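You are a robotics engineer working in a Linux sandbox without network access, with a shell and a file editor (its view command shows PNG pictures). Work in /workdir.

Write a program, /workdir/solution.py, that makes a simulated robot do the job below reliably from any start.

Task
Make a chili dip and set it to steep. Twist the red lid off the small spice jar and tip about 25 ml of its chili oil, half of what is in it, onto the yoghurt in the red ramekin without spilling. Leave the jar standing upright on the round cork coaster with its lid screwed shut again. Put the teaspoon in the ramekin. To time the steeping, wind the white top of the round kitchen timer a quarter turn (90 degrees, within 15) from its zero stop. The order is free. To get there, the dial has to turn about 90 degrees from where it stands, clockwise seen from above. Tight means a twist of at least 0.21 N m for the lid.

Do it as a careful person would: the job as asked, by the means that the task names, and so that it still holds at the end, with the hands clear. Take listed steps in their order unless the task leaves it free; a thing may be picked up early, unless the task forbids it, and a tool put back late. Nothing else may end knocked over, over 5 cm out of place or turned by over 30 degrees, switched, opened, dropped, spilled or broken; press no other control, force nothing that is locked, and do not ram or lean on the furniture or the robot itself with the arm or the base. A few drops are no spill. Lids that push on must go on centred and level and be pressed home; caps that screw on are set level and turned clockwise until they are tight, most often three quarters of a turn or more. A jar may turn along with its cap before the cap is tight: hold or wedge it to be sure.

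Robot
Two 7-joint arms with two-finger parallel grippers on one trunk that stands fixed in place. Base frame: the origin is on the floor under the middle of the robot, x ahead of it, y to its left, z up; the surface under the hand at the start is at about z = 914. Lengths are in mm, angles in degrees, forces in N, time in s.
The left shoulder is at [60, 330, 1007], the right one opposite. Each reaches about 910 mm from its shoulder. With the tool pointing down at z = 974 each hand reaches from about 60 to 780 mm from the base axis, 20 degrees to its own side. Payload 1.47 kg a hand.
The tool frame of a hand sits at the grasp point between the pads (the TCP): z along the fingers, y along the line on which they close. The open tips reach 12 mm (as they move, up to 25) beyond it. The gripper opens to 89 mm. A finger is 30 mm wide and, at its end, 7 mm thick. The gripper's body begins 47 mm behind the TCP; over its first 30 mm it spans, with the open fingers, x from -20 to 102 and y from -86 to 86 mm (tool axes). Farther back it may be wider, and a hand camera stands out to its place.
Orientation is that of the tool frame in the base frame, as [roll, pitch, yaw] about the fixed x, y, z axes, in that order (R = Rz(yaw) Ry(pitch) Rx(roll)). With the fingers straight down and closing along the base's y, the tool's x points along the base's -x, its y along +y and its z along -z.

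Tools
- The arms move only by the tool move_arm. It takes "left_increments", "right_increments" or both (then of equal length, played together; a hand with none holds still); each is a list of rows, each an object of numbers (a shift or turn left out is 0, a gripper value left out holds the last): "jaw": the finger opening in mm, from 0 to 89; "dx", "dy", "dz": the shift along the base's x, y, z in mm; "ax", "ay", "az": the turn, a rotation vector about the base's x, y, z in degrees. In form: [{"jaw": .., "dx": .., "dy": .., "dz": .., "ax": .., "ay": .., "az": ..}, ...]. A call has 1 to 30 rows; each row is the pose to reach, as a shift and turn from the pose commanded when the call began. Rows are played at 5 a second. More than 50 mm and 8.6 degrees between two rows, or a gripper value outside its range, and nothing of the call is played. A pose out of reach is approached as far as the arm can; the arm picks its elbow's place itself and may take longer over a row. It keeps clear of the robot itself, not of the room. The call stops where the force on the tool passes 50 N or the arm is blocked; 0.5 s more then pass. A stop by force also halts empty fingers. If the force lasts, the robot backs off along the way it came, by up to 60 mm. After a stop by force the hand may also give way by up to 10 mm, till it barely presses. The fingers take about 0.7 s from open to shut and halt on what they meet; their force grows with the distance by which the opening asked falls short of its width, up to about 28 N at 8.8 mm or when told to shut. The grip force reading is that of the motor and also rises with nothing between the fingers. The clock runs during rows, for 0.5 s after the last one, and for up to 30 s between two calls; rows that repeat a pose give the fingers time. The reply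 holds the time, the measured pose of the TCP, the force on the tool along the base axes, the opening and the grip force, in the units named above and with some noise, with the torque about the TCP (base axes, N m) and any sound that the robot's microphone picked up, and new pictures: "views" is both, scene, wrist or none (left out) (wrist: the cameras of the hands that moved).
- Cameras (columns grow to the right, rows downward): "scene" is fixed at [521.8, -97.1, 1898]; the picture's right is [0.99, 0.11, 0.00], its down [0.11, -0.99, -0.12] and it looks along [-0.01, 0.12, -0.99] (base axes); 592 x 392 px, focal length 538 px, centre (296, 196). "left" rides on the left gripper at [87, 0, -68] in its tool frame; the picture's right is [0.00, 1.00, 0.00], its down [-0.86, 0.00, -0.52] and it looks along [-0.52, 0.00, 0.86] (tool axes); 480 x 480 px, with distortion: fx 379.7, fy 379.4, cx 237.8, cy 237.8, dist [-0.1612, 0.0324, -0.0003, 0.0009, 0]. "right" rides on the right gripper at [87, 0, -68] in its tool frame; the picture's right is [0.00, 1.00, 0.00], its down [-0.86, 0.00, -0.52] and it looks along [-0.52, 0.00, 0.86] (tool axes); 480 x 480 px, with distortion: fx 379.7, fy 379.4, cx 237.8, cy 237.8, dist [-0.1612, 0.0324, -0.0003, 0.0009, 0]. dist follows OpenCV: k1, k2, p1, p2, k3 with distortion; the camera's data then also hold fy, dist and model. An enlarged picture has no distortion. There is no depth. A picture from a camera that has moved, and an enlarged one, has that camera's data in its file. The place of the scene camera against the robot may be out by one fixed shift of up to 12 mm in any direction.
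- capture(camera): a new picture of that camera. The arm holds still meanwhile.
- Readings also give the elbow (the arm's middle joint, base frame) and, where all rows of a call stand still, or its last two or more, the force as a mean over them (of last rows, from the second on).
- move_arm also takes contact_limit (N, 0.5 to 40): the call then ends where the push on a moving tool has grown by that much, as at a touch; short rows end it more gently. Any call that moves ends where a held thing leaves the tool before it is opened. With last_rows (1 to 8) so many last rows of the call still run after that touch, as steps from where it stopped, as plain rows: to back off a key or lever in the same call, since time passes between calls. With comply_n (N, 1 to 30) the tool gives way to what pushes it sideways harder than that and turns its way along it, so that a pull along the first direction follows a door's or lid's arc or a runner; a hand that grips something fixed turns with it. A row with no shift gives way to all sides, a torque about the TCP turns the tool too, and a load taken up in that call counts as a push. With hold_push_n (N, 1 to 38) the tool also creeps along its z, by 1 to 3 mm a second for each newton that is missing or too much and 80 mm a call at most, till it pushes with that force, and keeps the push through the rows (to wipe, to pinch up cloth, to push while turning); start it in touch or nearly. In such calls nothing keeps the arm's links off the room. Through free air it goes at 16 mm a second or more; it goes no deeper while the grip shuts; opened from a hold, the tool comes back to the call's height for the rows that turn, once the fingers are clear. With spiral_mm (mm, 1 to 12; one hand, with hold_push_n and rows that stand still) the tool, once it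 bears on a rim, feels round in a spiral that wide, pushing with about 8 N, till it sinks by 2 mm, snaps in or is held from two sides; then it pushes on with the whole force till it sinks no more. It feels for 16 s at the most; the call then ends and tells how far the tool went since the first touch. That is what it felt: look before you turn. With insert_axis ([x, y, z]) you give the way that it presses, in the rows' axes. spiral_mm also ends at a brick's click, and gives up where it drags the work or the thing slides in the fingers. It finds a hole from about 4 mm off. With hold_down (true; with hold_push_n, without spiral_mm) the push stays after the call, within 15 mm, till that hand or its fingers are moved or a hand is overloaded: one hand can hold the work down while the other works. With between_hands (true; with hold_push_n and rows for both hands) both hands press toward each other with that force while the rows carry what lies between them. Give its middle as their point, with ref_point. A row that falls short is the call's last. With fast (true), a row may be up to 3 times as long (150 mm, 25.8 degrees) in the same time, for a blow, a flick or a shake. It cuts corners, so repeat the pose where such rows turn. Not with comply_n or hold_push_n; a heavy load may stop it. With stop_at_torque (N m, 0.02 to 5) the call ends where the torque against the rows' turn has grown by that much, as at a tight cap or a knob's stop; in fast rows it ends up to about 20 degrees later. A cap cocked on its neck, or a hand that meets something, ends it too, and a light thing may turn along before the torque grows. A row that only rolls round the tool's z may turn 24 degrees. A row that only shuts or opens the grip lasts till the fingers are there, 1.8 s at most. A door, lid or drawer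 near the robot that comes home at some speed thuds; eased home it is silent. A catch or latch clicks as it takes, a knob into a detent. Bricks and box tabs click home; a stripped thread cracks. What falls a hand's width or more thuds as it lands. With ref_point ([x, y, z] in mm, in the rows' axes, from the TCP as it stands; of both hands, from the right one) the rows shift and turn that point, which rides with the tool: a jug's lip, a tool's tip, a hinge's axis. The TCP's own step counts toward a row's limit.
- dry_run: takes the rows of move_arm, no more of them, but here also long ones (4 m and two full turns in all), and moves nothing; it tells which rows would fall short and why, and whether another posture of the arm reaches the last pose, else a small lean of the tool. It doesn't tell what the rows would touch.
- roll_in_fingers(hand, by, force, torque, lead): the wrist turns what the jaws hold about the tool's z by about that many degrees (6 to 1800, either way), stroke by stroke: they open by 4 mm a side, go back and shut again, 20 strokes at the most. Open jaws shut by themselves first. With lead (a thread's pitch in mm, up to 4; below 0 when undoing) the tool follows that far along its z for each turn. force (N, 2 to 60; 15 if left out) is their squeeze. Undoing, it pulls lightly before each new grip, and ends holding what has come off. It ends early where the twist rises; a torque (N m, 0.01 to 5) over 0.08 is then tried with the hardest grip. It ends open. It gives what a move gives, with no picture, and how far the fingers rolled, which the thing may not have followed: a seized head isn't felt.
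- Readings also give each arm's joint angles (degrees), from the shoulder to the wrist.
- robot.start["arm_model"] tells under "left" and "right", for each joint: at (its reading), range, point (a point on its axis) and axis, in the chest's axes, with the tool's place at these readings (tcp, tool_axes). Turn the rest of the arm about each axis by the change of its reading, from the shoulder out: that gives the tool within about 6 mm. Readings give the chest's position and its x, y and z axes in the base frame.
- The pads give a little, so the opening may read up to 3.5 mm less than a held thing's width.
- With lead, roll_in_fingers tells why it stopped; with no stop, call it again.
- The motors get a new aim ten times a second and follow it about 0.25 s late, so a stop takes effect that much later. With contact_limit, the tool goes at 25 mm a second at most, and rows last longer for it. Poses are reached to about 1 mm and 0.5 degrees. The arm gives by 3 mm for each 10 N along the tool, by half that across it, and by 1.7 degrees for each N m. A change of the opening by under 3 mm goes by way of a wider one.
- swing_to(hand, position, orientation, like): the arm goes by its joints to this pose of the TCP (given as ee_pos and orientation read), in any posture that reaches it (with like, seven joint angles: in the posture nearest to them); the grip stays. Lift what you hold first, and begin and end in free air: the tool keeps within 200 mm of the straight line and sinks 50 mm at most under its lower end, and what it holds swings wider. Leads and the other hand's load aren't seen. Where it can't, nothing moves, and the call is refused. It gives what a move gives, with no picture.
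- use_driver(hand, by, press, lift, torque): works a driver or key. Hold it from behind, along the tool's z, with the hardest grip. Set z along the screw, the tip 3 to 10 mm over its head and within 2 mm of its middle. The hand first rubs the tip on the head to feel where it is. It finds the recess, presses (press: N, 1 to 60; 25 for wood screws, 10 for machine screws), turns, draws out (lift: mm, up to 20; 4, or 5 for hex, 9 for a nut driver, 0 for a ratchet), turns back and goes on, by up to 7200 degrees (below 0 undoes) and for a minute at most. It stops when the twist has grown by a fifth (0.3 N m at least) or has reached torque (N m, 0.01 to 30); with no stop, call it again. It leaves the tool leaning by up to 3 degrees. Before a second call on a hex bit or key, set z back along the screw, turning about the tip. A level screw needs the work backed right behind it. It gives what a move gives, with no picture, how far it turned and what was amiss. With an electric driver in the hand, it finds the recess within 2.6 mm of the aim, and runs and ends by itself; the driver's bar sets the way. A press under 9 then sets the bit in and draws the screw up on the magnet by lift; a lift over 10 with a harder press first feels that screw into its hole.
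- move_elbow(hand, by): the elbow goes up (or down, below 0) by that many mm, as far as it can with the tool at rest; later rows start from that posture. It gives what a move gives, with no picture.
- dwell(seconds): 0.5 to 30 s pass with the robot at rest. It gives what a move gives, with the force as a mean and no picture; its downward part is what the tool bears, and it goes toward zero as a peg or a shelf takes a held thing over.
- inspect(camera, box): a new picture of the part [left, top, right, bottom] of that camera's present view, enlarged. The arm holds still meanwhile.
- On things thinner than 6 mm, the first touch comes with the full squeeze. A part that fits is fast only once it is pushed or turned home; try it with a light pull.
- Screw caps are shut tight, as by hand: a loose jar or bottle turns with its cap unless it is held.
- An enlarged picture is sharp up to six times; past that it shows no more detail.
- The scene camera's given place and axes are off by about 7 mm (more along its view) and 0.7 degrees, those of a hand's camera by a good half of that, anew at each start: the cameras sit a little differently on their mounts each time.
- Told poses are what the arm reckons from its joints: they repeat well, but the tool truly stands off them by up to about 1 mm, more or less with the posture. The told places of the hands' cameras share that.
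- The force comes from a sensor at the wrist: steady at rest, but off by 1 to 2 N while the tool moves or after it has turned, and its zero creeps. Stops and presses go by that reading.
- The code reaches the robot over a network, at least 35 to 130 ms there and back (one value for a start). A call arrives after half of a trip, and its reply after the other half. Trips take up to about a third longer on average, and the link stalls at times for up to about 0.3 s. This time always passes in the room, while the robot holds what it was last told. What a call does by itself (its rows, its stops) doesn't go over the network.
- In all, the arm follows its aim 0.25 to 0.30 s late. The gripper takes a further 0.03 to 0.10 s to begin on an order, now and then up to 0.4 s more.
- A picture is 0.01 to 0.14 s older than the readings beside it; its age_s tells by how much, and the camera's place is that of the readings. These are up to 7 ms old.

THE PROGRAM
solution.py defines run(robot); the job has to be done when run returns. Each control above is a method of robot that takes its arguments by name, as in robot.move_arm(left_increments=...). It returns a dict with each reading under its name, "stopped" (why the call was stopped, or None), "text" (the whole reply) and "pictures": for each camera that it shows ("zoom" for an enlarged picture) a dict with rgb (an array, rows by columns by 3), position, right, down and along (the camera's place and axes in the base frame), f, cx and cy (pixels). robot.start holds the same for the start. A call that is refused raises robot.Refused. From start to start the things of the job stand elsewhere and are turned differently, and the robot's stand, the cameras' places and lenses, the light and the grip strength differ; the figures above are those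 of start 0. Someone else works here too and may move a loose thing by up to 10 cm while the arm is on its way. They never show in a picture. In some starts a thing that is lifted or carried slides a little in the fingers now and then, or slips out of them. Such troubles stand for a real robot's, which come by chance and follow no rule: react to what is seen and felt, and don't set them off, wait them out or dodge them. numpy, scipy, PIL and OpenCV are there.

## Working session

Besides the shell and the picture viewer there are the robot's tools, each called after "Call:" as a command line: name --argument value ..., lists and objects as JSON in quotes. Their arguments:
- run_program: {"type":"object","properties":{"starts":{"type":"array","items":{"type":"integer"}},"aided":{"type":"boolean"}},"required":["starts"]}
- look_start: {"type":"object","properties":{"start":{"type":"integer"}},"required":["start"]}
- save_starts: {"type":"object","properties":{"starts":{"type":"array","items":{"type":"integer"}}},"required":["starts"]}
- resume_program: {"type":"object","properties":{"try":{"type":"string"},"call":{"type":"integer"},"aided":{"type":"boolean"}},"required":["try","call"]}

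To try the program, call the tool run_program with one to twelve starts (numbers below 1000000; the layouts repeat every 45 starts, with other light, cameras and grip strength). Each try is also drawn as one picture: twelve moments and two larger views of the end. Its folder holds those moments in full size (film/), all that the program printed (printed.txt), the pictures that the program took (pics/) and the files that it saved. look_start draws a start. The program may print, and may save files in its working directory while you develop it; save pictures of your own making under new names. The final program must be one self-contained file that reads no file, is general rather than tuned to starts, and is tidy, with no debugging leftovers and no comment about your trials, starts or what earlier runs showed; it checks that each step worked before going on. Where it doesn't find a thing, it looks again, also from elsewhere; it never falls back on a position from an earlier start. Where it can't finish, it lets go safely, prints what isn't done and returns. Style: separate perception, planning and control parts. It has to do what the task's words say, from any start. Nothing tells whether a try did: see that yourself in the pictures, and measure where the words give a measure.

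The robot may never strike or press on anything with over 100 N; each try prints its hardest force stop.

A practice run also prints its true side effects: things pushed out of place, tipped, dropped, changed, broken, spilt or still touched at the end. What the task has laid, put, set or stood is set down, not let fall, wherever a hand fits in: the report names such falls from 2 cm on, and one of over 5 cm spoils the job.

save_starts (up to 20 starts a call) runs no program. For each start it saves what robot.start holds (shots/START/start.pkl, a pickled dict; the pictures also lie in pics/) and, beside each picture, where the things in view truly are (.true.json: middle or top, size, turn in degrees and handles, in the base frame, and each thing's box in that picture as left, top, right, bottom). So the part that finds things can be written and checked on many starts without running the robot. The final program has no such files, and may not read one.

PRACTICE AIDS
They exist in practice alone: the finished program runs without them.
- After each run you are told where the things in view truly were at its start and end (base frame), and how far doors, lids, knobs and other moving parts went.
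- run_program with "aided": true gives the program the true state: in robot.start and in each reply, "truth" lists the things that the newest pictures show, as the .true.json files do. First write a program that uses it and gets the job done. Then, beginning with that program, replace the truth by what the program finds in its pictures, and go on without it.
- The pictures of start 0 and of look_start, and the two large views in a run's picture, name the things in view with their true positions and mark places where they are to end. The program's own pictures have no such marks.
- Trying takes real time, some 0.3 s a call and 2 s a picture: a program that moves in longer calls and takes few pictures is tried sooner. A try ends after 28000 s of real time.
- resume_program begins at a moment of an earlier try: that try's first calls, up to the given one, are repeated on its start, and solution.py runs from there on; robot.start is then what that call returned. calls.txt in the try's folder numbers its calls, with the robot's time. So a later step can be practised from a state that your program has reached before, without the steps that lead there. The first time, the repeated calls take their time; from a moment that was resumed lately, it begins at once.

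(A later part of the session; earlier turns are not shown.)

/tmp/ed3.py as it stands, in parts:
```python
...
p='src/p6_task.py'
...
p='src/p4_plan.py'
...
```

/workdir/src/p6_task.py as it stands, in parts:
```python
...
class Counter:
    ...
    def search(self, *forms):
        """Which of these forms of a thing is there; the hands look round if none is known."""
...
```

View /workdir/view/a.png

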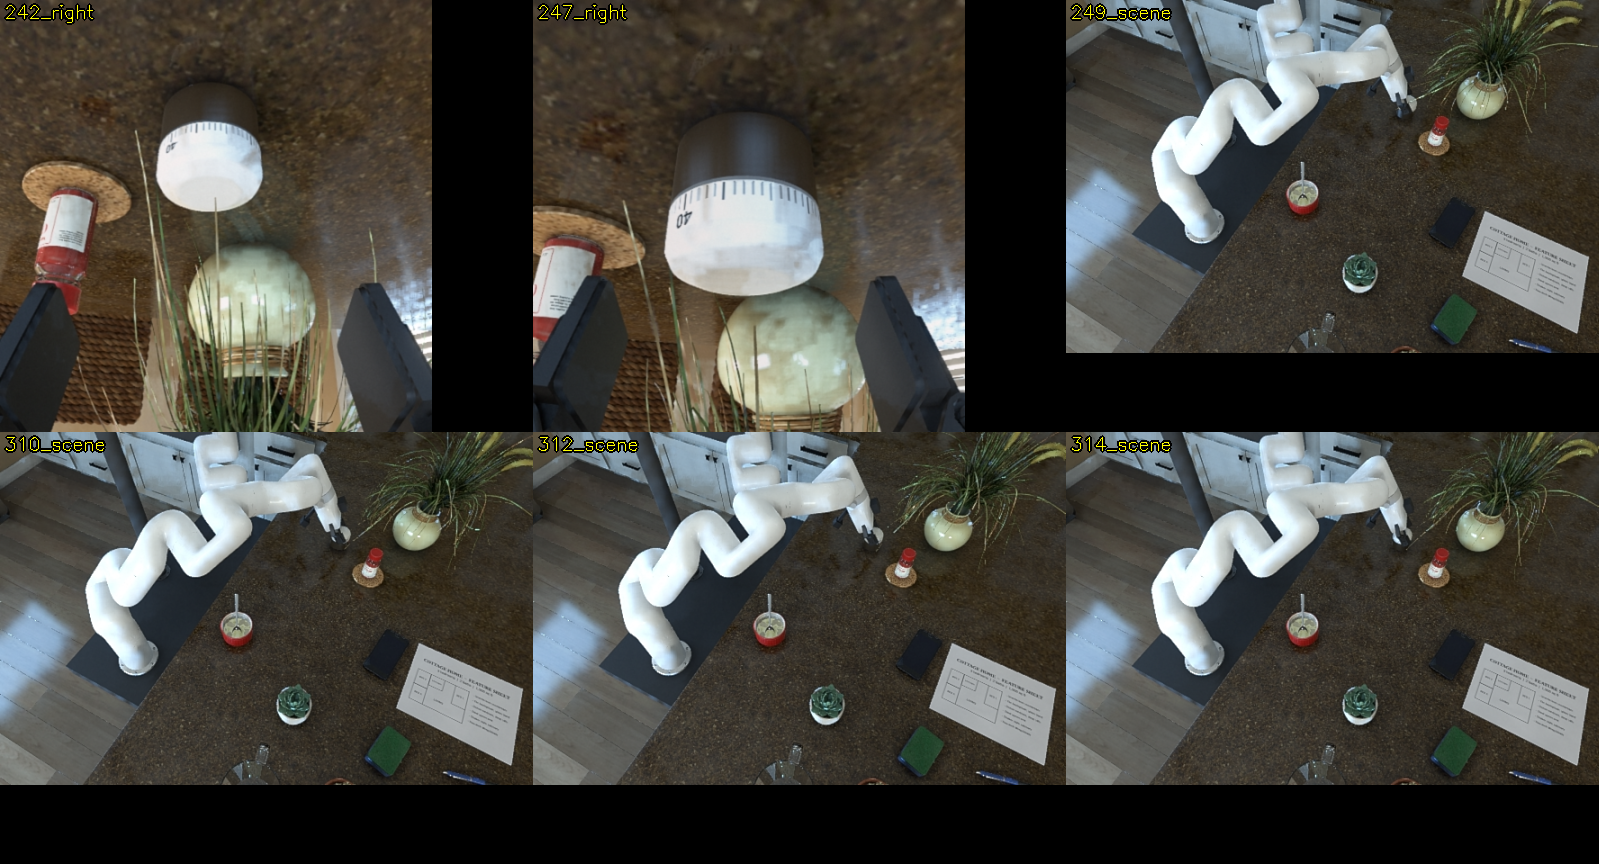

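```bash
cd /workdir && awk '/> shut\(\)/{f=1} /> stand_on_coaster/{f=0} f' runs/023_start37/log.txt | cut -c1-330 | head -120
```

```text
> shut()
> present()
   109 t224 r n16  p[400.3, -80.1, 1160.7] o[-179.9, 44.9, 172.1] F[-0.6, -0.2, -1.9] T[0.0, -0.12, 0.03] w41.7 j7 -110.6
   110 t228 r n21  p[499.7, 40.4, 1105.6] o[-35.7, 90.0, -43.8] F[-0.6, 0.0, -1.6] T[0.0, -0.01, 0.02] w41.7 j7 -52.1
   112 capture right t230
      held spice jar in right off [-0.7  0.  -0.1] tilt 0 expected 0
      held lid in left off [ 1.2 -0.1 -0.1] tilt 0 expected 0
< refit_held jar [45.  0.  3.] -> [43.  -0.   6.5]
> seat_lid()
   113 t234 l n17  p[506.5, 38.7, 1271.8] o[169.1, 8.9, 95.9] F[0.0, -0.1, -0.5] T[0.0, -0.03, 0.01] w39.2 j7 129.7
   115 capture left t235
      SLID spice jar in right off [ 2.2 -0.9 -3.4] tilt 0 expected 0
      held lid in left off [ 1.3 -0.4 -0.1] tilt 14 expected 14
< refit_held lid [ -0.3  -0.  109.1] -> [ -0.8   0.  110.9]
   116 t237 l n5  p[506.3, 39.7, 1199.2] o[-179.8, 0.0, 96.8] F[-0.2, 0.3, -0.2] T[-0.05, -0.04, -0.01] w39.2 j7 129.5
   118 t242 l n17 {'contact_limit': 4.0} p[506.1, 39.3, 1182.3] o[-179.9, 0.0, 96.8] F[0.1, -0.1, 0.5] T[0.01, 0.03, 0.01] w39.2 j7 129.6 stopped in row 15 (left hand): the force on the tool changed by as much as was asked; the commanded pose now lies on the row's line, as far along as the tool go
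   119 t245 l n12 {'hold_push_n': 6.0} p[506.3, 39.2, 1181.4] o[-179.9, 0.2, 96.8] F[-0.8, 0.0, 5.9] T[0.04, 0.1, 0.0] w39.2 j7 129.5
< lid_offset = [-0.7 -0.1  9.7]
   120 t262 l n3 {'hold_push_n': 9.0, 'spiral_mm': 6.0} p[511.6, 38.6, 1179.7] o[179.8, 0.3, 97.1] F[-1.2, 3.7, 8.0] T[-0.09, 0.15, -0.06] w39.2 j7 129.6 the left tool went since the first touch: [5.3, -0.7, -1.3]
< lid_offset = [2.8 2.6 8.8]
! seat_lid Trouble("the lid did not go over the jar's neck")
> withdraw()
> shut()
> present()
   122 t264 r n1  p[502.2, 38.4, 1103.2] o[134.8, 89.7, 126.6] F[3.2, -5.3, -12.7] T[0.42, 0.13, 0.06] w41.2 j7 -51.6
   124 capture right t265
      SLID spice jar in right off [ 2.  -0.9 -4. ] tilt 4 expected 0
      held lid in left off [ 0.5 -0.1 -0.7] tilt 0 expected 0
< refit_held jar [43.  -0.   6.5] -> [44.3 -0.   4.9]
> seat_lid()
   125 t267 l n7  p[505.1, 35.2, 1264.3] o[169.6, 8.5, 96.7] F[0.3, -0.1, -0.5] T[0.02, 0.03, 0.0] w39.2 j7 130.8
   127 t269 l n1  p[504.8, 36.5, 1269.0] o[169.7, 8.5, 96.2] F[0.3, 0.1, -0.2] T[-0.02, 0.03, 0.0] w39.2 j7 130.2
   129 capture left t270
      SLID spice jar in right off [ 2.  -0.2 -3.4] tilt 5 expected 0
      held lid in left off [ 0.7 -0.5 -0.6] tilt 13 expected 13
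< refit_held lid [ -0.3  -0.  109.1] -> [ -0.7   0.  111.2]
   130 t272 l n5  p[500.5, 42.6, 1202.0] o[-179.9, 0.1, 97.0] F[-0.3, 0.2, 0.3] T[-0.03, -0.05, 0.01] w39.2 j7 129.8
   132 t277 l n17 {'contact_limit': 4.0} p[500.6, 42.1, 1182.9] o[-179.8, 0.1, 97.0] F[-0.1, -0.1, 0.8] T[0.01, 0.0, -0.01] w39.2 j7 129.8 stopped in row 16 (left hand): the force on the tool changed by as much as was asked; the commanded pose now lies on the row's line, as far along as the tool go
   133 t280 l n12 {'hold_push_n': 6.0} p[500.1, 42.3, 1181.3] o[-180.0, 0.2, 97.0] F[0.7, -0.6, 6.1] T[0.08, 0.06, 0.0] w39.2 j7 129.9
< lid_offset = [-0.3 -0.3  8.6]
   134 t297 l n3 {'hold_push_n': 9.0, 'spiral_mm': 6.0} p[501.3, 37.9, 1180.8] o[179.7, -0.1, 97.0] F[0.1, 5.0, 8.0] T[0.1, 0.11, -0.03] w39.2 j7 130.3 the left tool went since the first touch: [1.1, -4.5, -0.4]
< lid_offset = [-0.9 -0.1  8.2]
! seat_lid Trouble("the lid did not go over the jar's neck")
> withdraw()
> shut()
> present()
   136 t299 r n1  p[499.4, 39.6, 1104.2] o[173.5, 90.0, 165.5] F[-0.2, -5.6, -10.6] T[0.3, -0.04, 0.03] w41.2 j7 -51.7
   138 capture right t300
      SLID spice jar in right off [ 2.5 -0.2 -3.9] tilt 5 expected 0
      held lid in left off [ 0.8 -0.5 -0.5] tilt 0 expected 0
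< refit_held jar [43.  -0.   6.5] -> [44.8  0.   4.8]
> seat_lid()
   139 t302 l n7  p[499.7, 36.6, 1265.4] o[170.5, 8.6, 95.9] F[0.4, -0.1, -0.5] T[0.01, 0.04, -0.01] w39.2 j7 130.1
   141 t304 l n1  p[500.2, 39.1, 1270.2] o[169.9, 8.3, 96.4] F[0.3, -0.3, -0.6] T[0.05, 0.02, 0.01] w39.2 j7 130.4
   143 capture left t305
      SLID spice jar in right off [ 2.8  0.2 -3.9] tilt 5 expected 0
      held lid in left off [ 1.3  0.4 -0.1] tilt 13 expected 13
< refit_held lid [ -0.3  -0.  109.1] -> [ -1.    0.  111.1]
   144 t307 l n5  p[498.1, 43.5, 1201.7] o[179.8, -0.3, 97.0] F[0.0, -0.2, 0.3] T[0.04, 0.01, -0.01] w39.2 j7 130.0
   146 t312 l n17 {'contact_limit': 4.0} p[497.9, 43.4, 1181.9] o[179.8, -0.3, 97.0] F[0.1, -0.3, 1.1] T[0.02, 0.01, 0.01] w39.2 j7 130.1 stopped in row 16 (left hand): the force on the tool changed by as much as was asked; the commanded pose now lies on the row's line, as far along as the tool go
   147 t315 l n12 {'hold_push_n': 6.0} p[497.9, 43.2, 1181.1] o[179.6, 0.0, 97.0] F[-0.2, -0.1, 6.2] T[0.0, 0.07, 0.01] w39.2 j7 130.1
< lid_offset = [ 0.5 -0.9  7.7]
   148 t324 l n3 {'hold_push_n': 9.0, 'spiral_mm': 6.0} p[496.4, 43.7, 1170.5] o[177.3, 0.2, 96.9] F[0.2, 0.3, 1.9] T[0.0, 0.03, -0.01] w39.2 j7 130.6 the left tool went since the first touch: [-1.4, 0.4, -10.4] stopped in row 3 (left hand): it sank and bears again, or is held from two sides; the commanded pose is now the measur
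< lid_offset = [ 3.4 -0.6 -2.4]
   149 t328 l n16 {'hold_push_n': 5.0, 'stop_at_torque': 0.3} p[494.9, 44.9, 1166.1] o[-176.3, -0.1, -93.0] F[4.3, 0.4, 4.8] T[-0.1, -0.36, 0.04] w39.2 j7 -57.5
> tighten_lid()
> grip_lid_squarely(172.00)
> reach_for_lid()
   150 t329 l n2  p[492.4, 43.5, 1162.8] o[-177.3, 0.1, -93.1] F[-0.1, -0.1, 0.0] T[0.01, 0.0, 0.0] w58.0 j7 -57.3
   151 t333 l n15  p[497.9, 43.0, 1164.0] o[179.2, 0.3, -7.9] F[-0.2, -0.6, -0.1] T[0.09, -0.03, -0.01] w58.0 j7 26.1
   153 t335 l n1  p[499.3, 43.5, 1167.1] o[179.7, 0.2, -8.0] F[-0.2, -0.5, -0.1] T[0.07, -0.03, 0.0] w58.0 j7 26.1
   155 dwell LF[-0.4, -0.7, -0.1] LT[0.11, -0.05, 0.0] RF[-0.3, -0.1, -1.3] RT[0.01, 0.05, 0.0]
   156 t339 l n3  p[499.4, 44.0, 1167.2] o[179.7, 0.2, -8.0] F[-0.1, -1.0, 0.2] T[0.1, -0.04, -0.01] w38.9 j7 26.0
   157 dwell LF[-0.1, -0.8, 0.2] LT[0.08, -0.03, -0.01] RF[-0.2, -0.1, -1.5] RT[0.0, 0.04, 0.04]
   158 t344 l n29 {'stop_at_torque': 0.2} p[499.3, 42.3, 1166.3] o[-179.1, 0.4, -70.9] F[0.3, -0.4, 0.1] T[0.06, -0.02, -0.15] w38.9 j7 -35.3 stopped in row 14 (left hand): the torque grew by the amount asked; the commanded pose is now the measured one
   159 dwell LF[-0.6, 0.2, -0.2] LT[0.07, -0.12, -0.19] RF[0.3, 0.2, 0.1] RT[-0.13, 0.2, 0.19]
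< twist = -0.19
   160 t346 l n2  p[499.2, 42.2, 1166.7] o[-179.1, 0.3, -74.3] F[-0.6, -1.2, 0.2] T[0.0, -0.02, 0.24] w38.9 j7 -38.6
   161 dwell LF[-0.4, -0.7, 0.9] LT[-0.02, -0.01, 0.24] RF[0.2, 1.1, -2.2] RT[-0.11, 0.07, -0.25]
< twist = 0.24
   162 t349 l n2  p[499.0, 42.2, 1166.6] o[-179.1, 0.6, -78.0] F[0.0, -0.9, 0.1] T[0.0, -0.12, 0.28] w38.9 j7 -42.2
   163 dwell LF[-0.4, -0.3, 0.0] LT[-0.04, -0.14, 0.28] RF[-0.2, 0.8, -1.1] RT[-0.06, 0.12, -0.29]
< twist = 0.28
   164 t351 l n2  p[499.1, 41.8, 1166.5] o[-179.0, 0.6, -81.8] F[-0.3, -1.0, 0.0] T[-0.02, -0.05, 0.37] w38.9 j7 -45.9
   165 dwell LF[-0.8, -1.9, -0.3] LT[-0.04, -0.1, 0.35] RF[0.4, 2.3, -0.7] RT[-0.18, 0.17, -0.33]
< twist = 0.35
< tighten_lid = 74.74
```

```bash
cd /workdir && for r in runs/01[89]_* runs/02[23]_*; do echo "== $r"; grep -B3 "refit_held" $r/log.txt | grep -E "refit_held|held|SLID" | awk '/spice jar in right/{j=$0} /lid in left/{l=$0} /refit_held jar/{print $0, "|", j} /refit_held lid/{print $0, "|", l}' | sed 's/  */ /g; s/spice jar in right//; s/lid in left//; s/< refit_held//' | cut -c1-150; done
```

```text
== runs/018_start1
== runs/018_start10
== runs/018_start11
== runs/018_start12
== runs/018_start13
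== runs/018_start14
== runs/018_start20
== runs/018_start3
== runs/018_start43
== runs/018_start5
== runs/018_start6
== runs/018_start7
== runs/019_start10
 jar [45. 0. 3.] -> [46.9 0. 0.6] | held  off [ 0.9 0.2 -0. ] tilt 0 expected 0
 jar [46.9 0. 0.6] -> [45.5 0. 3.3] | SLID  off [-1.8 -0.1 2.4] tilt 1 expected 0
 lid [ -0. 0. 109.2] -> [ -2.4 0. 111. ] | held  off [ 0.3 0.4 -1.9] tilt 14 expected 14
 jar [45.5 0. 3.3] -> [46.6 0. 0.5] | held  off [-0.3 0.3 0.3] tilt 0 expected 0
== runs/019_start13
 jar [45. 0. 3.] -> [46.3 0. 1.5] | held  off [ 0.5 0.3 -0.7] tilt 0 expected 0
 jar [46.3 0. 1.5] -> [46. 0. 1.3] | held  off [-0.7 0.1 1. ] tilt 0 expected 0
 lid [ -0.1 0. 108.9] -> [ -2.5 0. 111.5] | held  off [ 0.3 0.2 -1.2] tilt 13 expected 13
 jar [46.3 0. 1.5] -> [46.2 0. 1.5] | held  off [-1.3 -0.1 0.8] tilt 0 expected 0
== runs/019_start20
 jar [45. 0. 3.] -> [46.3 0. 1.1] | held  off [ 0.5 -0.5 -0.2] tilt 0 expected 0
 jar [46.3 0. 1.1] -> [46.2 0. 2.4] | held  off [-0.6 -0.6 2.1] tilt 0 expected 0
 lid [ -0.1 -0. 109. ] -> [ -2.6 0. 111.1] | held  off [ 0.5 -0.1 -1.2] tilt 13 expected 13
 jar [46.2 0. 2.4] -> [45.8 -0. 3.2] | held  off [-1. -0.9 0.9] tilt 0 expected 0
== runs/019_start3
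 jar [45. 0. 3.] -> [44.7 0. 0.8] | held  off [-0.2 -0.1 -0.9] tilt 0 expected 0
 jar [44.7 0. 0.8] -> [45.1 0. 1. ] | held  off [ 0.6 -0.2 2.3] tilt 0 expected 0
 lid [ 0.1 0. 108.6] -> [ -4.2 0. 112.8] | held  off [ 0.1 0.3 -0.4] tilt 14 expected 14
 jar [44.7 0. 0.8] -> [45. 0. 0.4] | held  off [-0.3 0. 2. ] tilt 1 expected 0
== runs/019_start43
 jar [48. 0. 5.1] -> None | SLID  off [ 7.6 0.5 -1.6] tilt 0 expected 0
 jar [48. 0. 5.1] -> [53.2 -0. 7.3] | SLID  off [ 8. 0.1 -0.7] tilt 0 expected 0
 lid [ 0.2 -0. 108.9] -> [ -3.7 -0. 120.2] | SLID  off [-0.7 0. 7.9] tilt 12 expected 12
 jar [53.2 -0. 7.3] -> [54.6 0. 5.1] | SLID  off [ 2.9 0.8 -3. ] tilt 1 expected 1
 lid [ 0.2 -0. 109. ] -> [ -3.3 -0. 110.4] | SLID  off [ 0.2 0.1 -2.8] tilt 10 expected 11
 jar [54.6 0. 5.1] -> [53.2 -0. 4.5] | SLID  off [ 0.6 0.5 -2.6] tilt 1 expected 1
 jar [53.2 -0. 4.5] -> [53.3 -0. 4.6] | SLID  off [ 2. 0.7 -2.4] tilt 1 expected 1
 jar [53.2 -0. 4.5] -> [53.6 0. 4.4] | SLID  off [ 2. 0.8 -2.6] tilt 1 expected 1
== runs/019_start6
 jar [45. 0. 3.] -> [45.9 0. 2. ] | held  off [ 0.7 -0.4 0.7] tilt 1 expected 0
 jar [45.9 0. 2. ] -> [46.3 0. 3.7] | held  off [-0.1 -0.4 2.3] tilt 1 expected 0
 lid [ -0. 0. 108.9] -> [ -3.9 0. 111.7] | held  off [ 0. -0.4 -1.1] tilt 13 expected 13
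 jar [46.3 0. 3.7] -> [47. 0. 2.5] | held  off [ 0.1 -0.6 -0.1] tilt 0 expected 0
== runs/022_start16
 jar [45. 0. 3.] -> [46. -0. 0.2] | held  off [-0. 0.3 -1. ] tilt 0 expected 0
 jar [45. 0. 3.] -> [45.8 -0. 1.2] | held  off [ 0.4 0. -0.7] tilt 1 expected 0
 lid [ 0.1 0. 109. ] -> [ -0.2 -0. 110.1] | held  off [-0.5 -0.6 -0.2] tilt 13 expected 13
 jar [45. 0. 3.] -> [44.9 0. 3.2] | held  off [ 0.2 -0.1 -1.3] tilt 2 expected 0
== runs/022_start3
 jar [45. 0. 3.] -> [45.4 0. 1.8] | held  off [ 0.6 -0.5 0.1] tilt 0 expected 0
 jar [45. 0. 3.] -> [45.8 0. 1.3] | held  off [ 0.2 0.3 -0.1] tilt 0 expected 0
 lid [ -0.2 0. 109. ] -> [ -2.2 0. 111.9] | held  off [-0.4 0.3 -0.2] tilt 14 expected 13
 jar [45. 0. 3.] -> [45.7 0. 1.4] | held  off [ 0.7 -0. 0. ] tilt 0 expected 0
== runs/022_start39
 jar [45. 0. 3.] -> [46.6 0. 1. ] | held  off [ 1.1 -0.5 0.2] tilt 0 expected 0
 jar [45. 0. 3.] -> [46.3 0. 1. ] | held  off [ 0.2 -0.4 0.1] tilt 0 expected 0
 lid [ -0.1 0. 109. ] -> [ -0.3 0. 110.6] | held  off [-0.3 0.6 0.7] tilt 13 expected 13
 jar [45. 0. 3.] -> [46.6 0. 1.3] | held  off [ 0.9 0.4 -0.3] tilt 1 expected 1
== runs/022_start43
 jar [48. 0. 5.1] -> [50.5 0. 5.9] | SLID  off [ 3.6 0.8 -0.9] tilt 0 expected 0
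 jar [48. 0. 5.1] -> [49.6 -0. 7.5] | SLID  off [ 4. 0.5 -0.8] tilt 0 expected 0
 lid [ 0.7 -0. 109.2] -> [ -0.7 0. 113.9] | SLID  off [-0.6 0.7 3.3] tilt 13 expected 13
 jar [48. 0. 5.1] -> [49.5 0. 7.6] | SLID  off [ 3.7 0.3 -0.3] tilt 0 expected 0
== runs/023_start24
 jar [45. 0. 3.] -> [45.1 0. 4.4] | held  off [-0.6 -0.5 1.5] tilt 0 expected 0
 jar [45. 0. 3.] -> [46.8 0. 2.6] | held  off [1.7 0.5 0. ] tilt 1 expected 0
 lid [ 0.1 0. 108.7] -> [ -1.5 0. 110. ] | held  off [-0.7 0.6 -0.3] tilt 14 expected 13
 jar [45. 0. 3.] -> [46.5 0. 2.5] | held  off [1.4 0.3 0.1] tilt 0 expected 0
== runs/023_start32
 jar [45. 0. 3.] -> [46.4 -0. 0.5] | held  off [-0.3 -0.3 -0. ] tilt 0 expected 0
 jar [45. 0. 3.] -> [46.1 0. 2.7] | held  off [ 0.2 -0.3 1. ] tilt 0 expected 0
 lid [ -0.1 -0. 109. ] -> [ -0.6 0. 106.4] | SLID  off [-0.5 -0.2 -3.9] tilt 14 expected 13
 jar [45. 0. 3.] -> [46.5 0. 2.2] | held  off [1. 0.2 0.9] tilt 0 expected 0
== runs/023_start37
 jar [45. 0. 3.] -> [45. -0. 1.3] | held  off [ 0.1 -0.8 -0.5] tilt 0 expected 0
 jar [45. 0. 3.] -> [43. -0. 6.5] | held  off [-0.7 0. -0.1] tilt 0 expected 0
 lid [ -0.3 -0. 109.1] -> [ -0.8 0. 110.9] | held  off [ 1.3 -0.4 -0.1] tilt 14 expected 14
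 jar [43. -0. 6.5] -> [44.3 -0. 4.9] | SLID  off [ 2. -0.9 -4. ] tilt 4 expected 0
 lid [ -0.3 -0. 109.1] -> [ -0.7 0. 111.2] | held  off [ 0.7 -0.5 -0.6] tilt 13 expected 13
 jar [43. -0. 6.5] -> [44.8 0. 4.8] | SLID  off [ 2.5 -0.2 -3.9] tilt 5 expected 0
 lid [ -0.3 -0. 109.1] -> [ -1. 0. 111.1] | held  off [ 1.3 0.4 -0.1] tilt 13 expected 13
 jar [43. -0. 6.5] -> [44.9 -0. 4.3] | SLID  off [ 2.7 0. -3.8] tilt 2 expected 1
== runs/023_start39
 jar [45. 0. 3.] -> [46.3 0. 2.2] | held  off [ 0.5 0.2 -0. ] tilt 0 expected 0
 jar [45. 0. 3.] -> [46.4 0. 2.4] | held  off [ 0.8 -0.6 0.5] tilt 0 expected 0
 lid [ 0.1 0. 109.3] -> [ 0.2 0. 110.8] | held  off [0.7 0.4 0.4] tilt 14 expected 14
 jar [45. 0. 3.] -> [46.9 0. 1.6] | held  off [ 1. -0.2 0.8] tilt 0 expected 0
```

```bash
cd /workdir && for r in runs/019_* runs/02[23]_*; do echo "== $r"; awk '/> seat_lid/{f=1} /> tighten_lid|! seat_lid/{f=0} f' $r/log.txt | grep -E "hold_push_n': (6|9)|lid_offset|contact_limit" | sed 's/stopped in row//; s/ o\[[^]]*\]//; s/ j7 .*//' | cut -c1-150; done
```

```text
== runs/019_start10
   120 t246 l n17 {'contact_limit': 4.0} p[505.8, 42.1, 1182.3] F[0.1, 0.0, 1.1] T[-0.03, 0.04, 0.01] w39.2
   121 t249 l n12 {'hold_push_n': 6.0} p[505.4, 42.2, 1179.5] F[-1.4, 0.1, 6.4] T[-0.04, 0.16, -0.01] w39.2
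   122 t264 l n3 {'hold_push_n': 9.0, 'spiral_mm': 6.0} p[503.0, 39.9, 1167.7] F[1.3, 0.3, 2.4] T[0.01, 0.08, -0.01] w39.2
== runs/019_start13
   123 t241 l n17 {'contact_limit': 4.0} p[502.1, 42.6, 1180.3] F[-0.5, 0.2, 1.0] T[0.0, -0.05, 0.0] w38.9
   124 t244 l n12 {'hold_push_n': 6.0} p[502.0, 42.5, 1178.8] F[0.1, -0.2, 5.5] T[-0.03, -0.02, 0.0] w38.9
   125 t255 l n3 {'hold_push_n': 9.0, 'spiral_mm': 6.0} p[502.2, 38.8, 1166.8] F[0.0, 0.5, 2.9] T[0.04, 0.0, -0.01] w38.9
== runs/019_start20
   118 t239 l n17 {'contact_limit': 4.0} p[503.9, 41.8, 1179.8] F[0.0, -0.3, 0.3] T[0.0, -0.02, 0.01] w38.3
   119 t242 l n12 {'hold_push_n': 6.0} p[503.5, 41.9, 1178.1] F[-0.1, -0.3, 6.3] T[-0.1, -0.03, 0.01] w38.3
   120 t256 l n3 {'hold_push_n': 9.0, 'spiral_mm': 6.0} p[502.5, 38.6, 1166.9] F[0.9, -0.1, 2.4] T[0.04, -0.13, 0.0] w38.3
== runs/019_start3
   120 t238 l n17 {'contact_limit': 4.0} p[502.1, 43.0, 1182.5] F[-0.5, 0.4, 0.9] T[-0.05, -0.09, 0.0] w38.6
   121 t241 l n12 {'hold_push_n': 6.0} p[501.7, 43.1, 1180.6] F[0.3, -0.1, 6.3] T[-0.11, 0.03, 0.0] w38.6
== runs/019_start43
   120 t243 l n17 {'contact_limit': 4.0} p[506.2, 43.4, 1178.9] F[-0.1, 0.0, 0.8] T[-0.03, 0.02, 0.0] w38.8
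   121 t246 l n12 {'hold_push_n': 6.0} p[505.3, 44.1, 1177.1] F[0.7, -0.8, 6.3] T[-0.09, 0.07, 0.01] w38.8
   195 t365 l n17 {'contact_limit': 4.0} p[503.5, 42.8, 1166.9] F[0.0, -0.1, 1.0] T[0.0, -0.02, 0.01] w38.8
   196 t368 l n12 {'hold_push_n': 6.0} p[503.2, 43.2, 1165.2] F[0.5, -1.3, 5.9] T[0.01, 0.09, 0.02] w38.8
== runs/019_start6
   118 t237 l n17 {'contact_limit': 4.0} p[504.3, 44.2, 1179.8] F[-0.4, 0.5, 0.8] T[-0.06, -0.06, -0.01] w38.8
   119 t240 l n12 {'hold_push_n': 6.0} p[504.2, 44.0, 1178.4] F[0.1, -0.1, 6.3] T[-0.11, -0.03, -0.01] w38.8
   120 t256 l n3 {'hold_push_n': 9.0, 'spiral_mm': 6.0} p[504.8, 38.4, 1178.0] F[0.7, 2.8, 7.8] T[-0.01, 0.07, -0.04] w38.8
== runs/022_start16
   114 t239 l n17 {'contact_limit': 4.0} p[502.2, 39.9, 1172.9] F[-0.5, -0.6, 1.0] T[-0.03, -0.02, 0.0] w39.3
   115 t242 l n12 {'hold_push_n': 6.0} p[501.9, 40.1, 1171.7] F[-0.3, -0.1, 6.7] T[-0.05, 0.09, -0.02] w39.3
   116 t259 l n3 {'hold_push_n': 9.0, 'spiral_mm': 6.0} p[500.0, 43.2, 1170.8] F[0.4, -3.6, 8.0] T[-0.16, -0.02, 0.04] w39.3
== runs/022_start3
   114 t234 l n17 {'contact_limit': 4.0} p[502.9, 41.5, 1182.7] F[-0.1, 0.2, 1.4] T[-0.03, 0.04, 0.0] w38.6
   115 t237 l n12 {'hold_push_n': 6.0} p[502.4, 41.8, 1181.2] F[0.5, -0.4, 6.1] T[-0.1, 0.02, 0.01] w38.6
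   116 t248 l n3 {'hold_push_n': 9.0, 'spiral_mm': 6.0} p[502.1, 38.6, 1169.6] F[0.7, 0.4, 1.3] T[-0.01, -0.02, 0.0] w38.6
== runs/022_start39
   116 t232 l n17 {'contact_limit': 4.0} p[502.7, 39.6, 1172.3] F[-1.6, -0.9, -0.5] T[0.06, 0.03, 0.0] w39.1
   117 t235 l n12 {'hold_push_n': 6.0} p[502.6, 39.6, 1171.2] F[1.5, -1.2, 7.1] T[0.08, 0.35, -0.01] w39.1
   118 t252 l n3 {'hold_push_n': 9.0, 'spiral_mm': 6.0} p[505.4, 37.8, 1170.6] F[-4.8, -0.6, 8.1] T[-0.09, 0.28, -0.04] w39.1
== runs/022_start43
   116 t243 l n17 {'contact_limit': 4.0} p[503.9, 41.3, 1178.6] F[0.1, -0.1, 0.8] T[-0.01, 0.03, 0.0] w38.8
   117 t246 l n12 {'hold_push_n': 6.0} p[503.7, 41.4, 1177.0] F[-0.4, -0.1, 6.5] T[-0.11, 0.05, -0.01] w38.8
   118 t256 l n3 {'hold_push_n': 9.0, 'spiral_mm': 6.0} p[503.4, 38.7, 1165.8] F[0.2, 0.2, 2.2] T[-0.01, -0.02, -0.01] w38.8
== runs/023_start24
   122 t239 l n17 {'contact_limit': 4.0} p[504.7, 38.4, 1170.8] F[-1.4, 0.6, -1.2] T[0.01, 0.06, 0.01] w39.3
   123 t242 l n12 {'hold_push_n': 6.0} p[503.8, 38.6, 1169.6] F[-0.2, 0.4, 6.4] T[0.13, 0.22, 0.0] w39.3
< lid_offset = [-0.7 -0.1 -1.1]
< lid_offset = [-0.7 -0.1 -1.1]
== runs/023_start32
   118 t238 l n17 {'contact_limit': 4.0} p[503.0, 39.7, 1172.8] F[0.0, 0.0, 0.1] T[0.01, -0.02, 0.0] w38.2
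   119 t241 l n12 {'hold_push_n': 6.0} p[503.5, 39.9, 1167.6] F[1.2, -0.2, 6.2] T[0.21, 0.13, 0.01] w38.2
< lid_offset = [ 1.3  0.7 -3.4]
< lid_offset = [ 1.3  0.7 -3.4]
== runs/023_start37
   118 t242 l n17 {'contact_limit': 4.0} p[506.1, 39.3, 1182.3] F[0.1, -0.1, 0.5] T[0.01, 0.03, 0.01] w39.2
   119 t245 l n12 {'hold_push_n': 6.0} p[506.3, 39.2, 1181.4] F[-0.8, 0.0, 5.9] T[0.04, 0.1, 0.0] w39.2
< lid_offset = [-0.7 -0.1  9.7]
   120 t262 l n3 {'hold_push_n': 9.0, 'spiral_mm': 6.0} p[511.6, 38.6, 1179.7] F[-1.2, 3.7, 8.0] T[-0.09, 0.15, -0.06] w39.2
< lid_offset = [2.8 2.6 8.8]
   132 t277 l n17 {'contact_limit': 4.0} p[500.6, 42.1, 1182.9] F[-0.1, -0.1, 0.8] T[0.01, 0.0, -0.01] w39.2
   133 t280 l n12 {'hold_push_n': 6.0} p[500.1, 42.3, 1181.3] F[0.7, -0.6, 6.1] T[0.08, 0.06, 0.0] w39.2
< lid_offset = [-0.3 -0.3  8.6]
   134 t297 l n3 {'hold_push_n': 9.0, 'spiral_mm': 6.0} p[501.3, 37.9, 1180.8] F[0.1, 5.0, 8.0] T[0.1, 0.11, -0.03] w39.2
< lid_offset = [-0.9 -0.1  8.2]
   146 t312 l n17 {'contact_limit': 4.0} p[497.9, 43.4, 1181.9] F[0.1, -0.3, 1.1] T[0.02, 0.01, 0.01] w39.2
   147 t315 l n12 {'hold_push_n': 6.0} p[497.9, 43.2, 1181.1] F[-0.2, -0.1, 6.2] T[0.0, 0.07, 0.01] w39.2
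< lid_offset = [ 0.5 -0.9  7.7]
   148 t324 l n3 {'hold_push_n': 9.0, 'spiral_mm': 6.0} p[496.4, 43.7, 1170.5] F[0.2, 0.3, 1.9] T[0.0, 0.03, -0.01] w39.2
< lid_offset = [ 3.4 -0.6 -2.4]
== runs/023_start39
   122 t235 l n17 {'contact_limit': 4.0} p[502.5, 39.4, 1172.2] F[0.0, -0.4, 0.1] T[0.06, 0.02, 0.0] w39.1
   123 t238 l n12 {'hold_push_n': 6.0} p[502.2, 39.4, 1171.1] F[1.0, 0.2, 5.7] T[-0.01, 0.2, 0.03] w39.1
< lid_offset = [-0.   0.3 -0.1]
< lid_offset = [-0.   0.3 -0.1]
```

```bash
cd /workdir && awk '/> put_in_ramekin\(\)/{f=1} /> wind\(\)/{f=0} f' runs/023_start24/log.txt | grep -vE "^< note(_near)?\((coaster|jar|timer)" | sed 's/stopped in row.*/STOP/; s/ j7 [-0-9.]*//' | cut -c1-220 | head -70
```

```text
> put_in_ramekin()
> pick_up()
> approach(teaspoon, (.,.))
< choose = (right,opt(2 P[454.5 -42.  938.8]y-44s[0. 0.] w81 m188))
   166 t313 r n14  p[453.3, -41.6, 1068.9] o[-179.5, 0.1, 135.3] F[-1.2, 3.6, -2.3] T[-0.52, -0.16, -0.01] w88.9
   168 capture right t314
< note(ramekin) = P[ 423.5 -169.8  914. ]y0z[ 0.   0.  57.3]
< note_near(ramekin) = P[ 423.5 -169.8  914. ]y0z[ 0.   0.  57.3]
< note(teaspoon) = P[433.9 -21.4 914. ]y135z[ 0.   0.  57.3]
< note_near(teaspoon) = P[433.9 -21.4 914. ]y135z[ 0.   0.  57.3]
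   169 t316 r n2  p[453.3, -42.0, 1068.8] o[-179.5, 0.1, 135.7] F[-1.2, 3.6, -2.7] T[-0.52, -0.18, -0.01] w24.7
   170 t321 r n19 {'contact_limit': 6.0} p[453.3, -40.5, 979.4] o[-179.5, 0.1, 135.2] F[-0.1, 0.1, 0.2] T[-0.01, -0.02, 0.01] w24.7
   172 capture right t322
< note(ramekin) = None
< note_near(ramekin) = None
< note(teaspoon) = P[439.2 -26.1 914. ]y135z[ 0.   0.  57.3]
< note_near(teaspoon) = P[439.2 -26.1 914. ]y135z[ 0.   0.  57.3]
< approach = (right,P[459.1 -45.7 938.8]y-45s[0. 0.])
   173 t324 r n6 {'contact_limit': 4.0} p[457.9, -45.8, 951.0] o[-179.5, 0.1, 135.2] F[0.1, 0.2, 0.1] T[-0.03, 0.01, 0.01] w24.7
   174 t328 r n17 {'contact_limit': 3.0} p[458.1, -45.5, 939.4] o[-179.5, 0.1, 135.2] F[-0.2, -0.3, 0.4] T[0.0, 0.0, 0.01] w24.7 STOP
   175 t328 r n1  p[458.2, -45.4, 939.4] o[-179.5, 0.1, 135.2] F[-0.3, 0.0, 0.3] T[-0.01, 0.0, 0.0] w24.7
   176 t330 r n3  p[458.3, -45.4, 939.7] o[-179.5, 0.1, 135.4] F[0.0, -0.1, 0.5] T[-0.03, -0.03, 0.0] w8.8
< pick_up = right
> approach(ramekin, (.,.))
< choose = (right,opt(0 P[ 440.2 -198.6  997.1]y-60s[ -0.2 -42.1] w80 m262))
< clear_look(right, [ 423.5 -169.8  954. ], 55.00, [[-0.5  0.9  0. ]  [ 0.9  0.5  0. ]  [ 0.   0.  -1. ]]) = P[ 319.5 -168.8 1117.4]y-60s[0. 0.]
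   178 t334 r n19  p[319.5, -168.6, 1117.7] o[180.0, 0.0, 119.7] F[-0.1, 0.2, -0.8] T[-0.04, -0.03, 0.0] w8.3
   180 capture right t336
      SLID teaspoon in right off [ 7.2 -0.7 -0.1] tilt 7 expected 1
< note(ramekin) = P[ 423.9 -168.7  914. ]y0z[ 0.   0.  57.3]
< note_near(ramekin) = P[ 423.9 -168.7  914. ]y0z[ 0.   0.  57.3]
   181 t339 r n15  p[440.7, -196.9, 1047.1] o[-179.3, 42.0, 120.0] F[-0.4, -1.7, -0.2] T[0.19, -0.04, 0.12] w2.9
   183 capture right t340
      SLID teaspoon in right off [ 7.4 -3.3  2.6] tilt 99 expected 42
< note(ramekin) = None
< note_near(ramekin) = P[ 423.9 -168.7  914. ]y0z[ 0.   0.  57.3]
< approach = (right,P[ 440.6 -197.5  997.1]y-60s[ -0.2 -42.1])
   184 t345 r n28 {'contact_limit': 1.5} p[440.7, -197.4, 1006.7] o[-179.3, 42.0, 120.0] F[0.0, -0.2, 0.1] T[0.01, 0.0, 0.01] w2.9 STOP
   185 t347 r n2  p[440.7, -197.4, 1006.6] o[-179.3, 42.0, 120.1] F[0.0, -0.1, 0.0] T[0.01, 0.0, 0.0] w20.0
   186 t348 r n5  p[429.4, -176.9, 1032.5] o[-179.3, 42.0, 120.0] F[0.2, -0.3, -0.2] T[0.01, 0.02, 0.0] w20.0
   187 t350 r n2  p[429.2, -176.5, 1032.8] o[-179.4, 42.0, 120.1] F[0.0, 0.0, -0.1] T[-0.01, -0.01, 0.0] w88.9
> is_in_ramekin(right, -60.48)
< clear_look(right, [ 423.9 -168.7  960. ], 100.00, [[-0.5  0.9  0. ]  [ 0.9  0.5  0. ]  [ 0.   0.  -1. ]]) = P[ 408.4 -141.3 1089.1]y-60s[0. 0.]
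   188 t353 r n13  p[408.5, -141.0, 1089.4] o[179.9, 0.1, 119.5] F[0.3, 1.8, -0.6] T[-0.26, 0.04, 0.0] w88.9
   190 capture right t354
      MOVED teaspoon [ 432. -189. 1008.] -> [ 433. -195.  955.] tilt 29
< note(ramekin) = P[ 423.4 -169.2  914. ]y0z[ 0.   0.  57.3]
< note_near(ramekin) = P[ 423.4 -169.2  914. ]y0z[ 0.   0.  57.3]
< note(teaspoon) = None
< handle_over_rim(P[ 423.4 -169.2  914. ]y0z[ 0.   0.  57.3]) = True
< is_in_ramekin = True
   191 t357 r n12  p[269.3, -400.3, 1249.4] o[179.8, -0.1, 110.0] F[0.0, 2.1, -0.8] T[-0.31, 0.0, -0.01] w88.9
> free_hands()
```

```bash
cd /workdir && awk '/> put_in_ramekin\(\)/{f=1} /> wind\(\)/{f=0} f' runs/023_start37/log.txt | grep -vE "^< note(_near)?\((coaster|jar|timer)" | sed 's/stopped in row.*/STOP/; s/ j7 [-0-9.]*//; s/ T\[[^]]*\]//' | cut -c1-180 | head -60; echo; awk '/> put_in_ramekin\(\)/{f=1} /> wind\(\)/{f=0} f' runs/023_start39/log.txt | grep -vE "^< note(_near)?\((coaster|jar|timer)" | sed 's/stopped in row.*/STOP/; s/ j7 [-0-9.]*//; s/ T\[[^]]*\]//' | cut -c1-180 | head -40
```

```text
> put_in_ramekin()
> pick_up()
> approach(teaspoon, (.,.))
< choose = (right,opt(70 P[ 729.8 -282.3  938.8]y71s[0. 0.] w293 m15))
   193 t402 r n30  p[660.1, -299.7, 1096.7] o[-172.4, 3.2, -75.6] F[-1.8, -1.3, -1.7] w88.8
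   194 t404 r n7  p[730.1, -282.9, 1068.3] o[-171.1, 3.4, -108.8] F[-2.2, -1.2, -1.8] w88.8
   196 capture right t405
< note(teaspoon) = P[ 736.4 -263.6  914. ]y71z[ 0.   0.  57.3]
< note_near(teaspoon) = P[ 736.4 -263.6  914. ]y71z[ 0.   0.  57.3]
   197 t407 r n2  p[729.9, -282.7, 1068.8] o[-171.1, 3.4, -108.8] F[-2.0, -1.4, -1.9] w24.9
   198 t411 r n19 {'contact_limit': 6.0} p[729.9, -282.8, 979.9] o[-178.2, 0.8, -108.6] F[-0.2, 0.4, 0.3] w24.9
   200 capture right t412
      MOVED teaspoon [ 737. -264.  921.] -> [ 660. -302.  921.] tilt 18
< note(teaspoon) = P[ 661.9 -297.8  914. ]y64z[ 0.   0.  57.3]
< note_near(teaspoon) = P[ 661.9 -297.8  914. ]y64z[ 0.   0.  57.3]
< choose = (right,opt(34 P[ 682.3 -256.6  938.7]y-116s[0. 0.] w123 m58))
   202 t420 r n30  p[684.0, -258.5, 1069.2] o[178.9, -1.1, 56.8] F[-0.4, -0.4, -0.2] w88.8
   203 t421 r n3  p[682.3, -256.5, 1069.1] o[179.4, -0.6, 63.6] F[-0.2, -0.6, 0.3] w88.8
   205 capture right t422
< note(teaspoon) = None
< note_near(teaspoon) = P[ 661.9 -297.8  914. ]y64z[ 0.   0.  57.3]
   206 t424 r n2  p[682.4, -256.5, 1069.2] o[179.4, -0.6, 63.6] F[-0.3, -0.4, 0.2] w45.9
   207 t428 r n19 {'contact_limit': 6.0} p[682.7, -256.7, 978.9] o[179.9, 0.0, 63.6] F[-0.1, 0.2, 0.1] w45.9
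   209 capture right t429
< note(teaspoon) = None
< note_near(teaspoon) = None
< choose = (right,opt(34 P[ 682.3 -256.6  938.7]y-116s[0. 0.] w123 m58))
   211 t432 r n7  p[682.1, -256.7, 1068.9] o[179.4, -0.3, 63.9] F[-0.2, 0.2, -0.1] w88.8
   213 capture right t433
< note(teaspoon) = None
< note_near(teaspoon) = P[ 661.9 -297.8  914. ]y64z[ 0.   0.  57.3]
   214 t435 r n2  p[682.1, -256.6, 1069.0] o[179.4, -0.3, 63.9] F[-0.2, 0.1, -0.1] w45.9
   215 t439 r n19 {'contact_limit': 6.0} p[682.0, -256.7, 978.6] o[179.9, -0.2, 63.9] F[0.1, -0.1, 0.2] w45.9
   217 capture right t440
< note(teaspoon) = None
< note_near(teaspoon) = None
< approach = (right,P[ 682.3 -256.6  938.7]y-116s[0. 0.])
   218 t442 r n6 {'contact_limit': 4.0} p[681.9, -257.6, 950.2] o[-179.6, -0.1, 63.9] F[0.0, -0.4, -0.3] w45.9
   219 t446 r n17 {'contact_limit': 3.0} p[682.4, -256.7, 938.1] o[-179.6, -0.1, 63.9] F[-0.2, 0.2, 0.6] w45.9 STOP
   220 t447 r n1  p[683.1, -256.8, 940.1] o[-179.6, -0.1, 63.9] F[0.1, 0.2, -0.3] w45.9
   221 t448 r n3  p[683.1, -256.8, 940.1] o[-179.6, -0.1, 63.9] F[0.1, 0.0, -0.1] w28.0
< pick_up = right
> put_aside(right)
< choose = (right,opt(0 P[ 368.4 -165.7  938.2]y-71s[-0.4  0.1] w99 m309))
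> set_down(right, P[ 368.4 -165.7  938.2]y-71s[-0.4  0.1])
   223 t455 r n30  p[368.1, -165.6, 962.8] o[-179.8, 0.0, 108.7] F[0.1, 0.8, 0.5] w28.0
   224 t459 r n25 {'contact_limit': 3.0} p[368.5, -165.7, 940.1] o[-179.8, 0.0, 108.7] F[0.1, -0.4, 0.1] w28.0 STOP
   225 t461 r n2  p[368.6, -165.7, 940.1] o[-179.8, 0.0, 108.7] F[0.3, -0.1, 0.0] w57.7
   226 t462 r n4  p[368.2, -166.0, 964.9] o[-179.8, 0.0, 108.7] F[0.2, -0.2, -0.6] w57.7
   227 t464 r n4  p[368.1, -166.0, 1015.0] o[-179.8, 0.0, 108.7] F[0.3, -0.4, -0.4] w57.7
   228 t467 r n13  p[269.1, -400.3, 1250.1] o[179.9, -0.1, 109.8] F[-0.1, -0.1, -0.7] w57.7
> pick_up()
> approach(teaspoon, (.,.))
> tour()
   229 t468 r n1  p[269.2, -400.1, 1250.0] o[179.9, -0.1, 109.8] F[0.1, -0.2, -0.5] w57.7
   230 t469 l n1  p[269.7, 400.3, 1250.2] o[179.6, -0.4, -110.2] F[0.2, 0.3, 0.4] w88.8
   231 t472 l n13  p[419.4, 60.2, 1229.8] o[179.6, -5.3, -159.9] F[0.5, 1.2, 0.1] w88.8
   233 capture left t473
      MOVED teaspoon [ 660. -302.  921.] -> [ 385. -214.  921.] tilt 18
   234 t477 l n18  p[469.7, 170.4, 1249.9] o[179.7, -20.4, -80.2] F[0.4, 0.1, 0.2] w88.8

> put_in_ramekin()
> pick_up()
> approach(teaspoon, (.,.))
< choose = (right,opt(61 P[ 747.3 -247.7  942.8]y91s[-8.3 29.3] w276 m14))
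   166 t312 r n30  p[663.3, -273.7, 1107.1] o[-163.6, -22.5, -58.9] F[2.7, 7.0, -0.4] w88.7
   167 t314 r n8  p[747.0, -247.8, 1072.7] o[-159.5, -27.4, -96.3] F[2.7, 6.2, -0.1] w88.7
   169 capture right t315
< note(teaspoon) = P[ 752.  -307.3  914. ]y95z[ 0.   0.  57.3]
< note_near(teaspoon) = P[ 752.  -307.3  914. ]y95z[ 0.   0.  57.3]
   170 t317 r n2  p[746.8, -248.0, 1072.8] o[-159.5, -27.3, -96.3] F[2.5, 6.2, -0.4] w46.2
   171 t321 r n19 {'contact_limit': 6.0} p[743.9, -249.5, 983.1] o[-170.1, -29.0, -89.8] F[0.3, -0.5, -0.2] w46.2
   173 capture right t322
      MOVED teaspoon [ 752. -305.  921.] -> [ 737. -386.  921.] tilt 0
< note(teaspoon) = None
< note_near(teaspoon) = None
< choose = (right,opt(56 P[ 744.6 -249.5  942.8]y93s[-6.8 29.6] w273 m15))
   175 t325 r n10  p[744.2, -249.2, 1072.6] o[-161.9, -28.1, -93.7] F[0.6, 0.0, 0.2] w88.7
   177 capture right t326
< note(teaspoon) = P[ 737.1 -384.   914. ]y95z[ 0.   0.  57.3]
< note_near(teaspoon) = P[ 737.1 -384.   914. ]y95z[ 0.   0.  57.3]
< choose = (right,opt(67 P[ 738.3 -403.8  938.8]y-85s[ 1.5 -0.3] w78 m12))
   179 t333 r n30  p[739.3, -380.2, 1075.2] o[169.1, -3.5, 67.9] F[-0.7, 0.0, 0.5] w88.7
   180 t335 r n7  p[738.0, -402.9, 1069.5] o[169.4, 2.5, 95.3] F[-1.3, -1.0, 2.0] w88.7
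   182 capture right t336
< note(teaspoon) = P[ 737.9 -387.4  914. ]y95z[ 0.   0.  57.3]
< note_near(teaspoon) = P[ 737.9 -387.4  914. ]y95z[ 0.   0.  57.3]
   183 t338 r n2  p[737.7, -404.0, 1068.4] o[169.4, 2.5, 95.3] F[-1.0, -0.7, 0.8] w24.8
   184 t342 r n19 {'contact_limit': 6.0} p[739.1, -407.1, 979.0] o[176.6, 1.2, 95.4] F[-0.7, 0.4, 0.2] w24.8
   186 capture right t343
< note(teaspoon) = P[ 737.4 -386.5  914. ]y95z[ 0.   0.  57.3]
< note_near(teaspoon) = P[ 737.4 -386.5  914. ]y95z[ 0.   0.  57.3]
< approach = (right,P[ 738.5 -406.4  938.8]y-85s[ 1.5 -0.3])
   187 t345 r n6 {'contact_limit': 4.0} p[738.3, -406.2, 950.1] o[178.9, 0.5, 95.0] F[0.0, 0.3, 0.2] w24.8
   188 t349 r n17 {'contact_limit': 3.0} p[738.2, -406.3, 939.8] o[179.0, 0.5, 95.0] F[-0.1, -0.5, 0.9] w24.8 STOP
   189 t350 r n1  p[738.2, -406.2, 939.8] o[178.9, 0.5, 95.1] F[0.1, -0.4, 0.2] w24.8
   190 t351 r n3  p[738.2, -406.2, 939.8] o[178.9, 0.5, 94.6] F[0.0, -0.2, -0.1] w8.2
< pick_up = right
> approach(ramekin, (.,.))
< choose = (right,opt(0 P[ 461.  -146.5  992.5]y-59s[  0.6 -42.5] w84 m222))
< clear_look(right, [ 447.5 -122.4  954. ], 55.00, [[-0.5  0.9  0. ]  [ 0.9  0.5  0. ]  [ 0.   0.  -1. ]]) = P[ 343.5 -123.5 1117.4]y-59s[0. 0.]
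```

```bash
cd /workdir && for r in runs/01[6789]_* runs/02[23]_*; do grep -H -B2 "MOVED" $r/log.txt 2>/dev/null | python3 -c "
import sys,re
import numpy as np
prev=''
for l in sys.stdin:
    if 'MOVED' in l:
        m=re.search(r'MOVED (.*?) \[(.*?)\] -> \[(.*?)\]',l)
        a=np.array(m.group(2).split(),float); b=np.array(m.group(3).split(),float)
        if abs(a[2]-b[2])<1.5 and np.linalg.norm(a-b)>20 and a[2]<975: print(l.split('/')[1], m.group(1),a,b,round(np.linalg.norm(a-b)), '|', re.sub(r'.*log.txt.','',prev)[:70])
    elif ' p[' in l: prev=l.strip()
"; done; cd dev; grep -n "hold_push\|capture right" ../runs/023_start24/log.txt | sed -n 1,14p | cut -c1-80; grep -n -A4 "> tip" ../runs/023_start*/log.txt | grep capture
```

```text
019_start20 teaspoon [ 697. -152.  921.] [ 694. -185.  921.] 33 |    185 t370 l n13  p[420.1, 59.8, 1229.6] o[-179.9, -5.0, -160.0] F[1.
019_start43 teaspoon [ 455. -191.  921.] [ 354. -203.  921.] 102 |    279 t511 l n19 {'contact_limit': 6.0} p[441.8, -207.7, 978.0] o[-18
023_start37 teaspoon [ 737. -264.  921.] [ 660. -302.  921.] 86 |    198 t411 r n19 {'contact_limit': 6.0} p[729.9, -282.8, 979.9] o[-17
023_start37 teaspoon [ 660. -302.  921.] [ 385. -214.  921.] 289 |    231 t472 l n13  p[419.4, 60.2, 1229.8] o[179.6, -5.3, -159.9] F[0.5
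023_start39 teaspoon [ 752. -305.  921.] [ 737. -386.  921.] 82 |    171 t321 r n19 {'contact_limit': 6.0} p[743.9, -249.5, 983.1] o[-17
19:   25 capture right t48
21:   28 capture right t53
23:   31 capture right t58
25:   34 capture right t62
27:   37 capture right t67
30:   41 capture right t77
66:   63 capture right t124
94:   85 capture right t165
102:   87 capture right t166
113:   91 capture right t170
122:   99 capture right t191
133:   103 capture right t196
142:   111 capture right t217
155:   116 capture right t227
../runs/023_start24/log.txt-113-   91 capture right t170
../runs/023_start24/log.txt-133-   103 capture right t196
../runs/023_start32/log.txt-115-   87 capture right t168
../runs/023_start32/log.txt-135-   99 capture right t194
../runs/023_start37/log.txt-121-   87 capture right t172
../runs/023_start37/log.txt-141-   99 capture right t198
../runs/023_start39/log.txt-119-   91 capture right t168
../runs/023_start39/log.txt-139-   103 capture right t193
```

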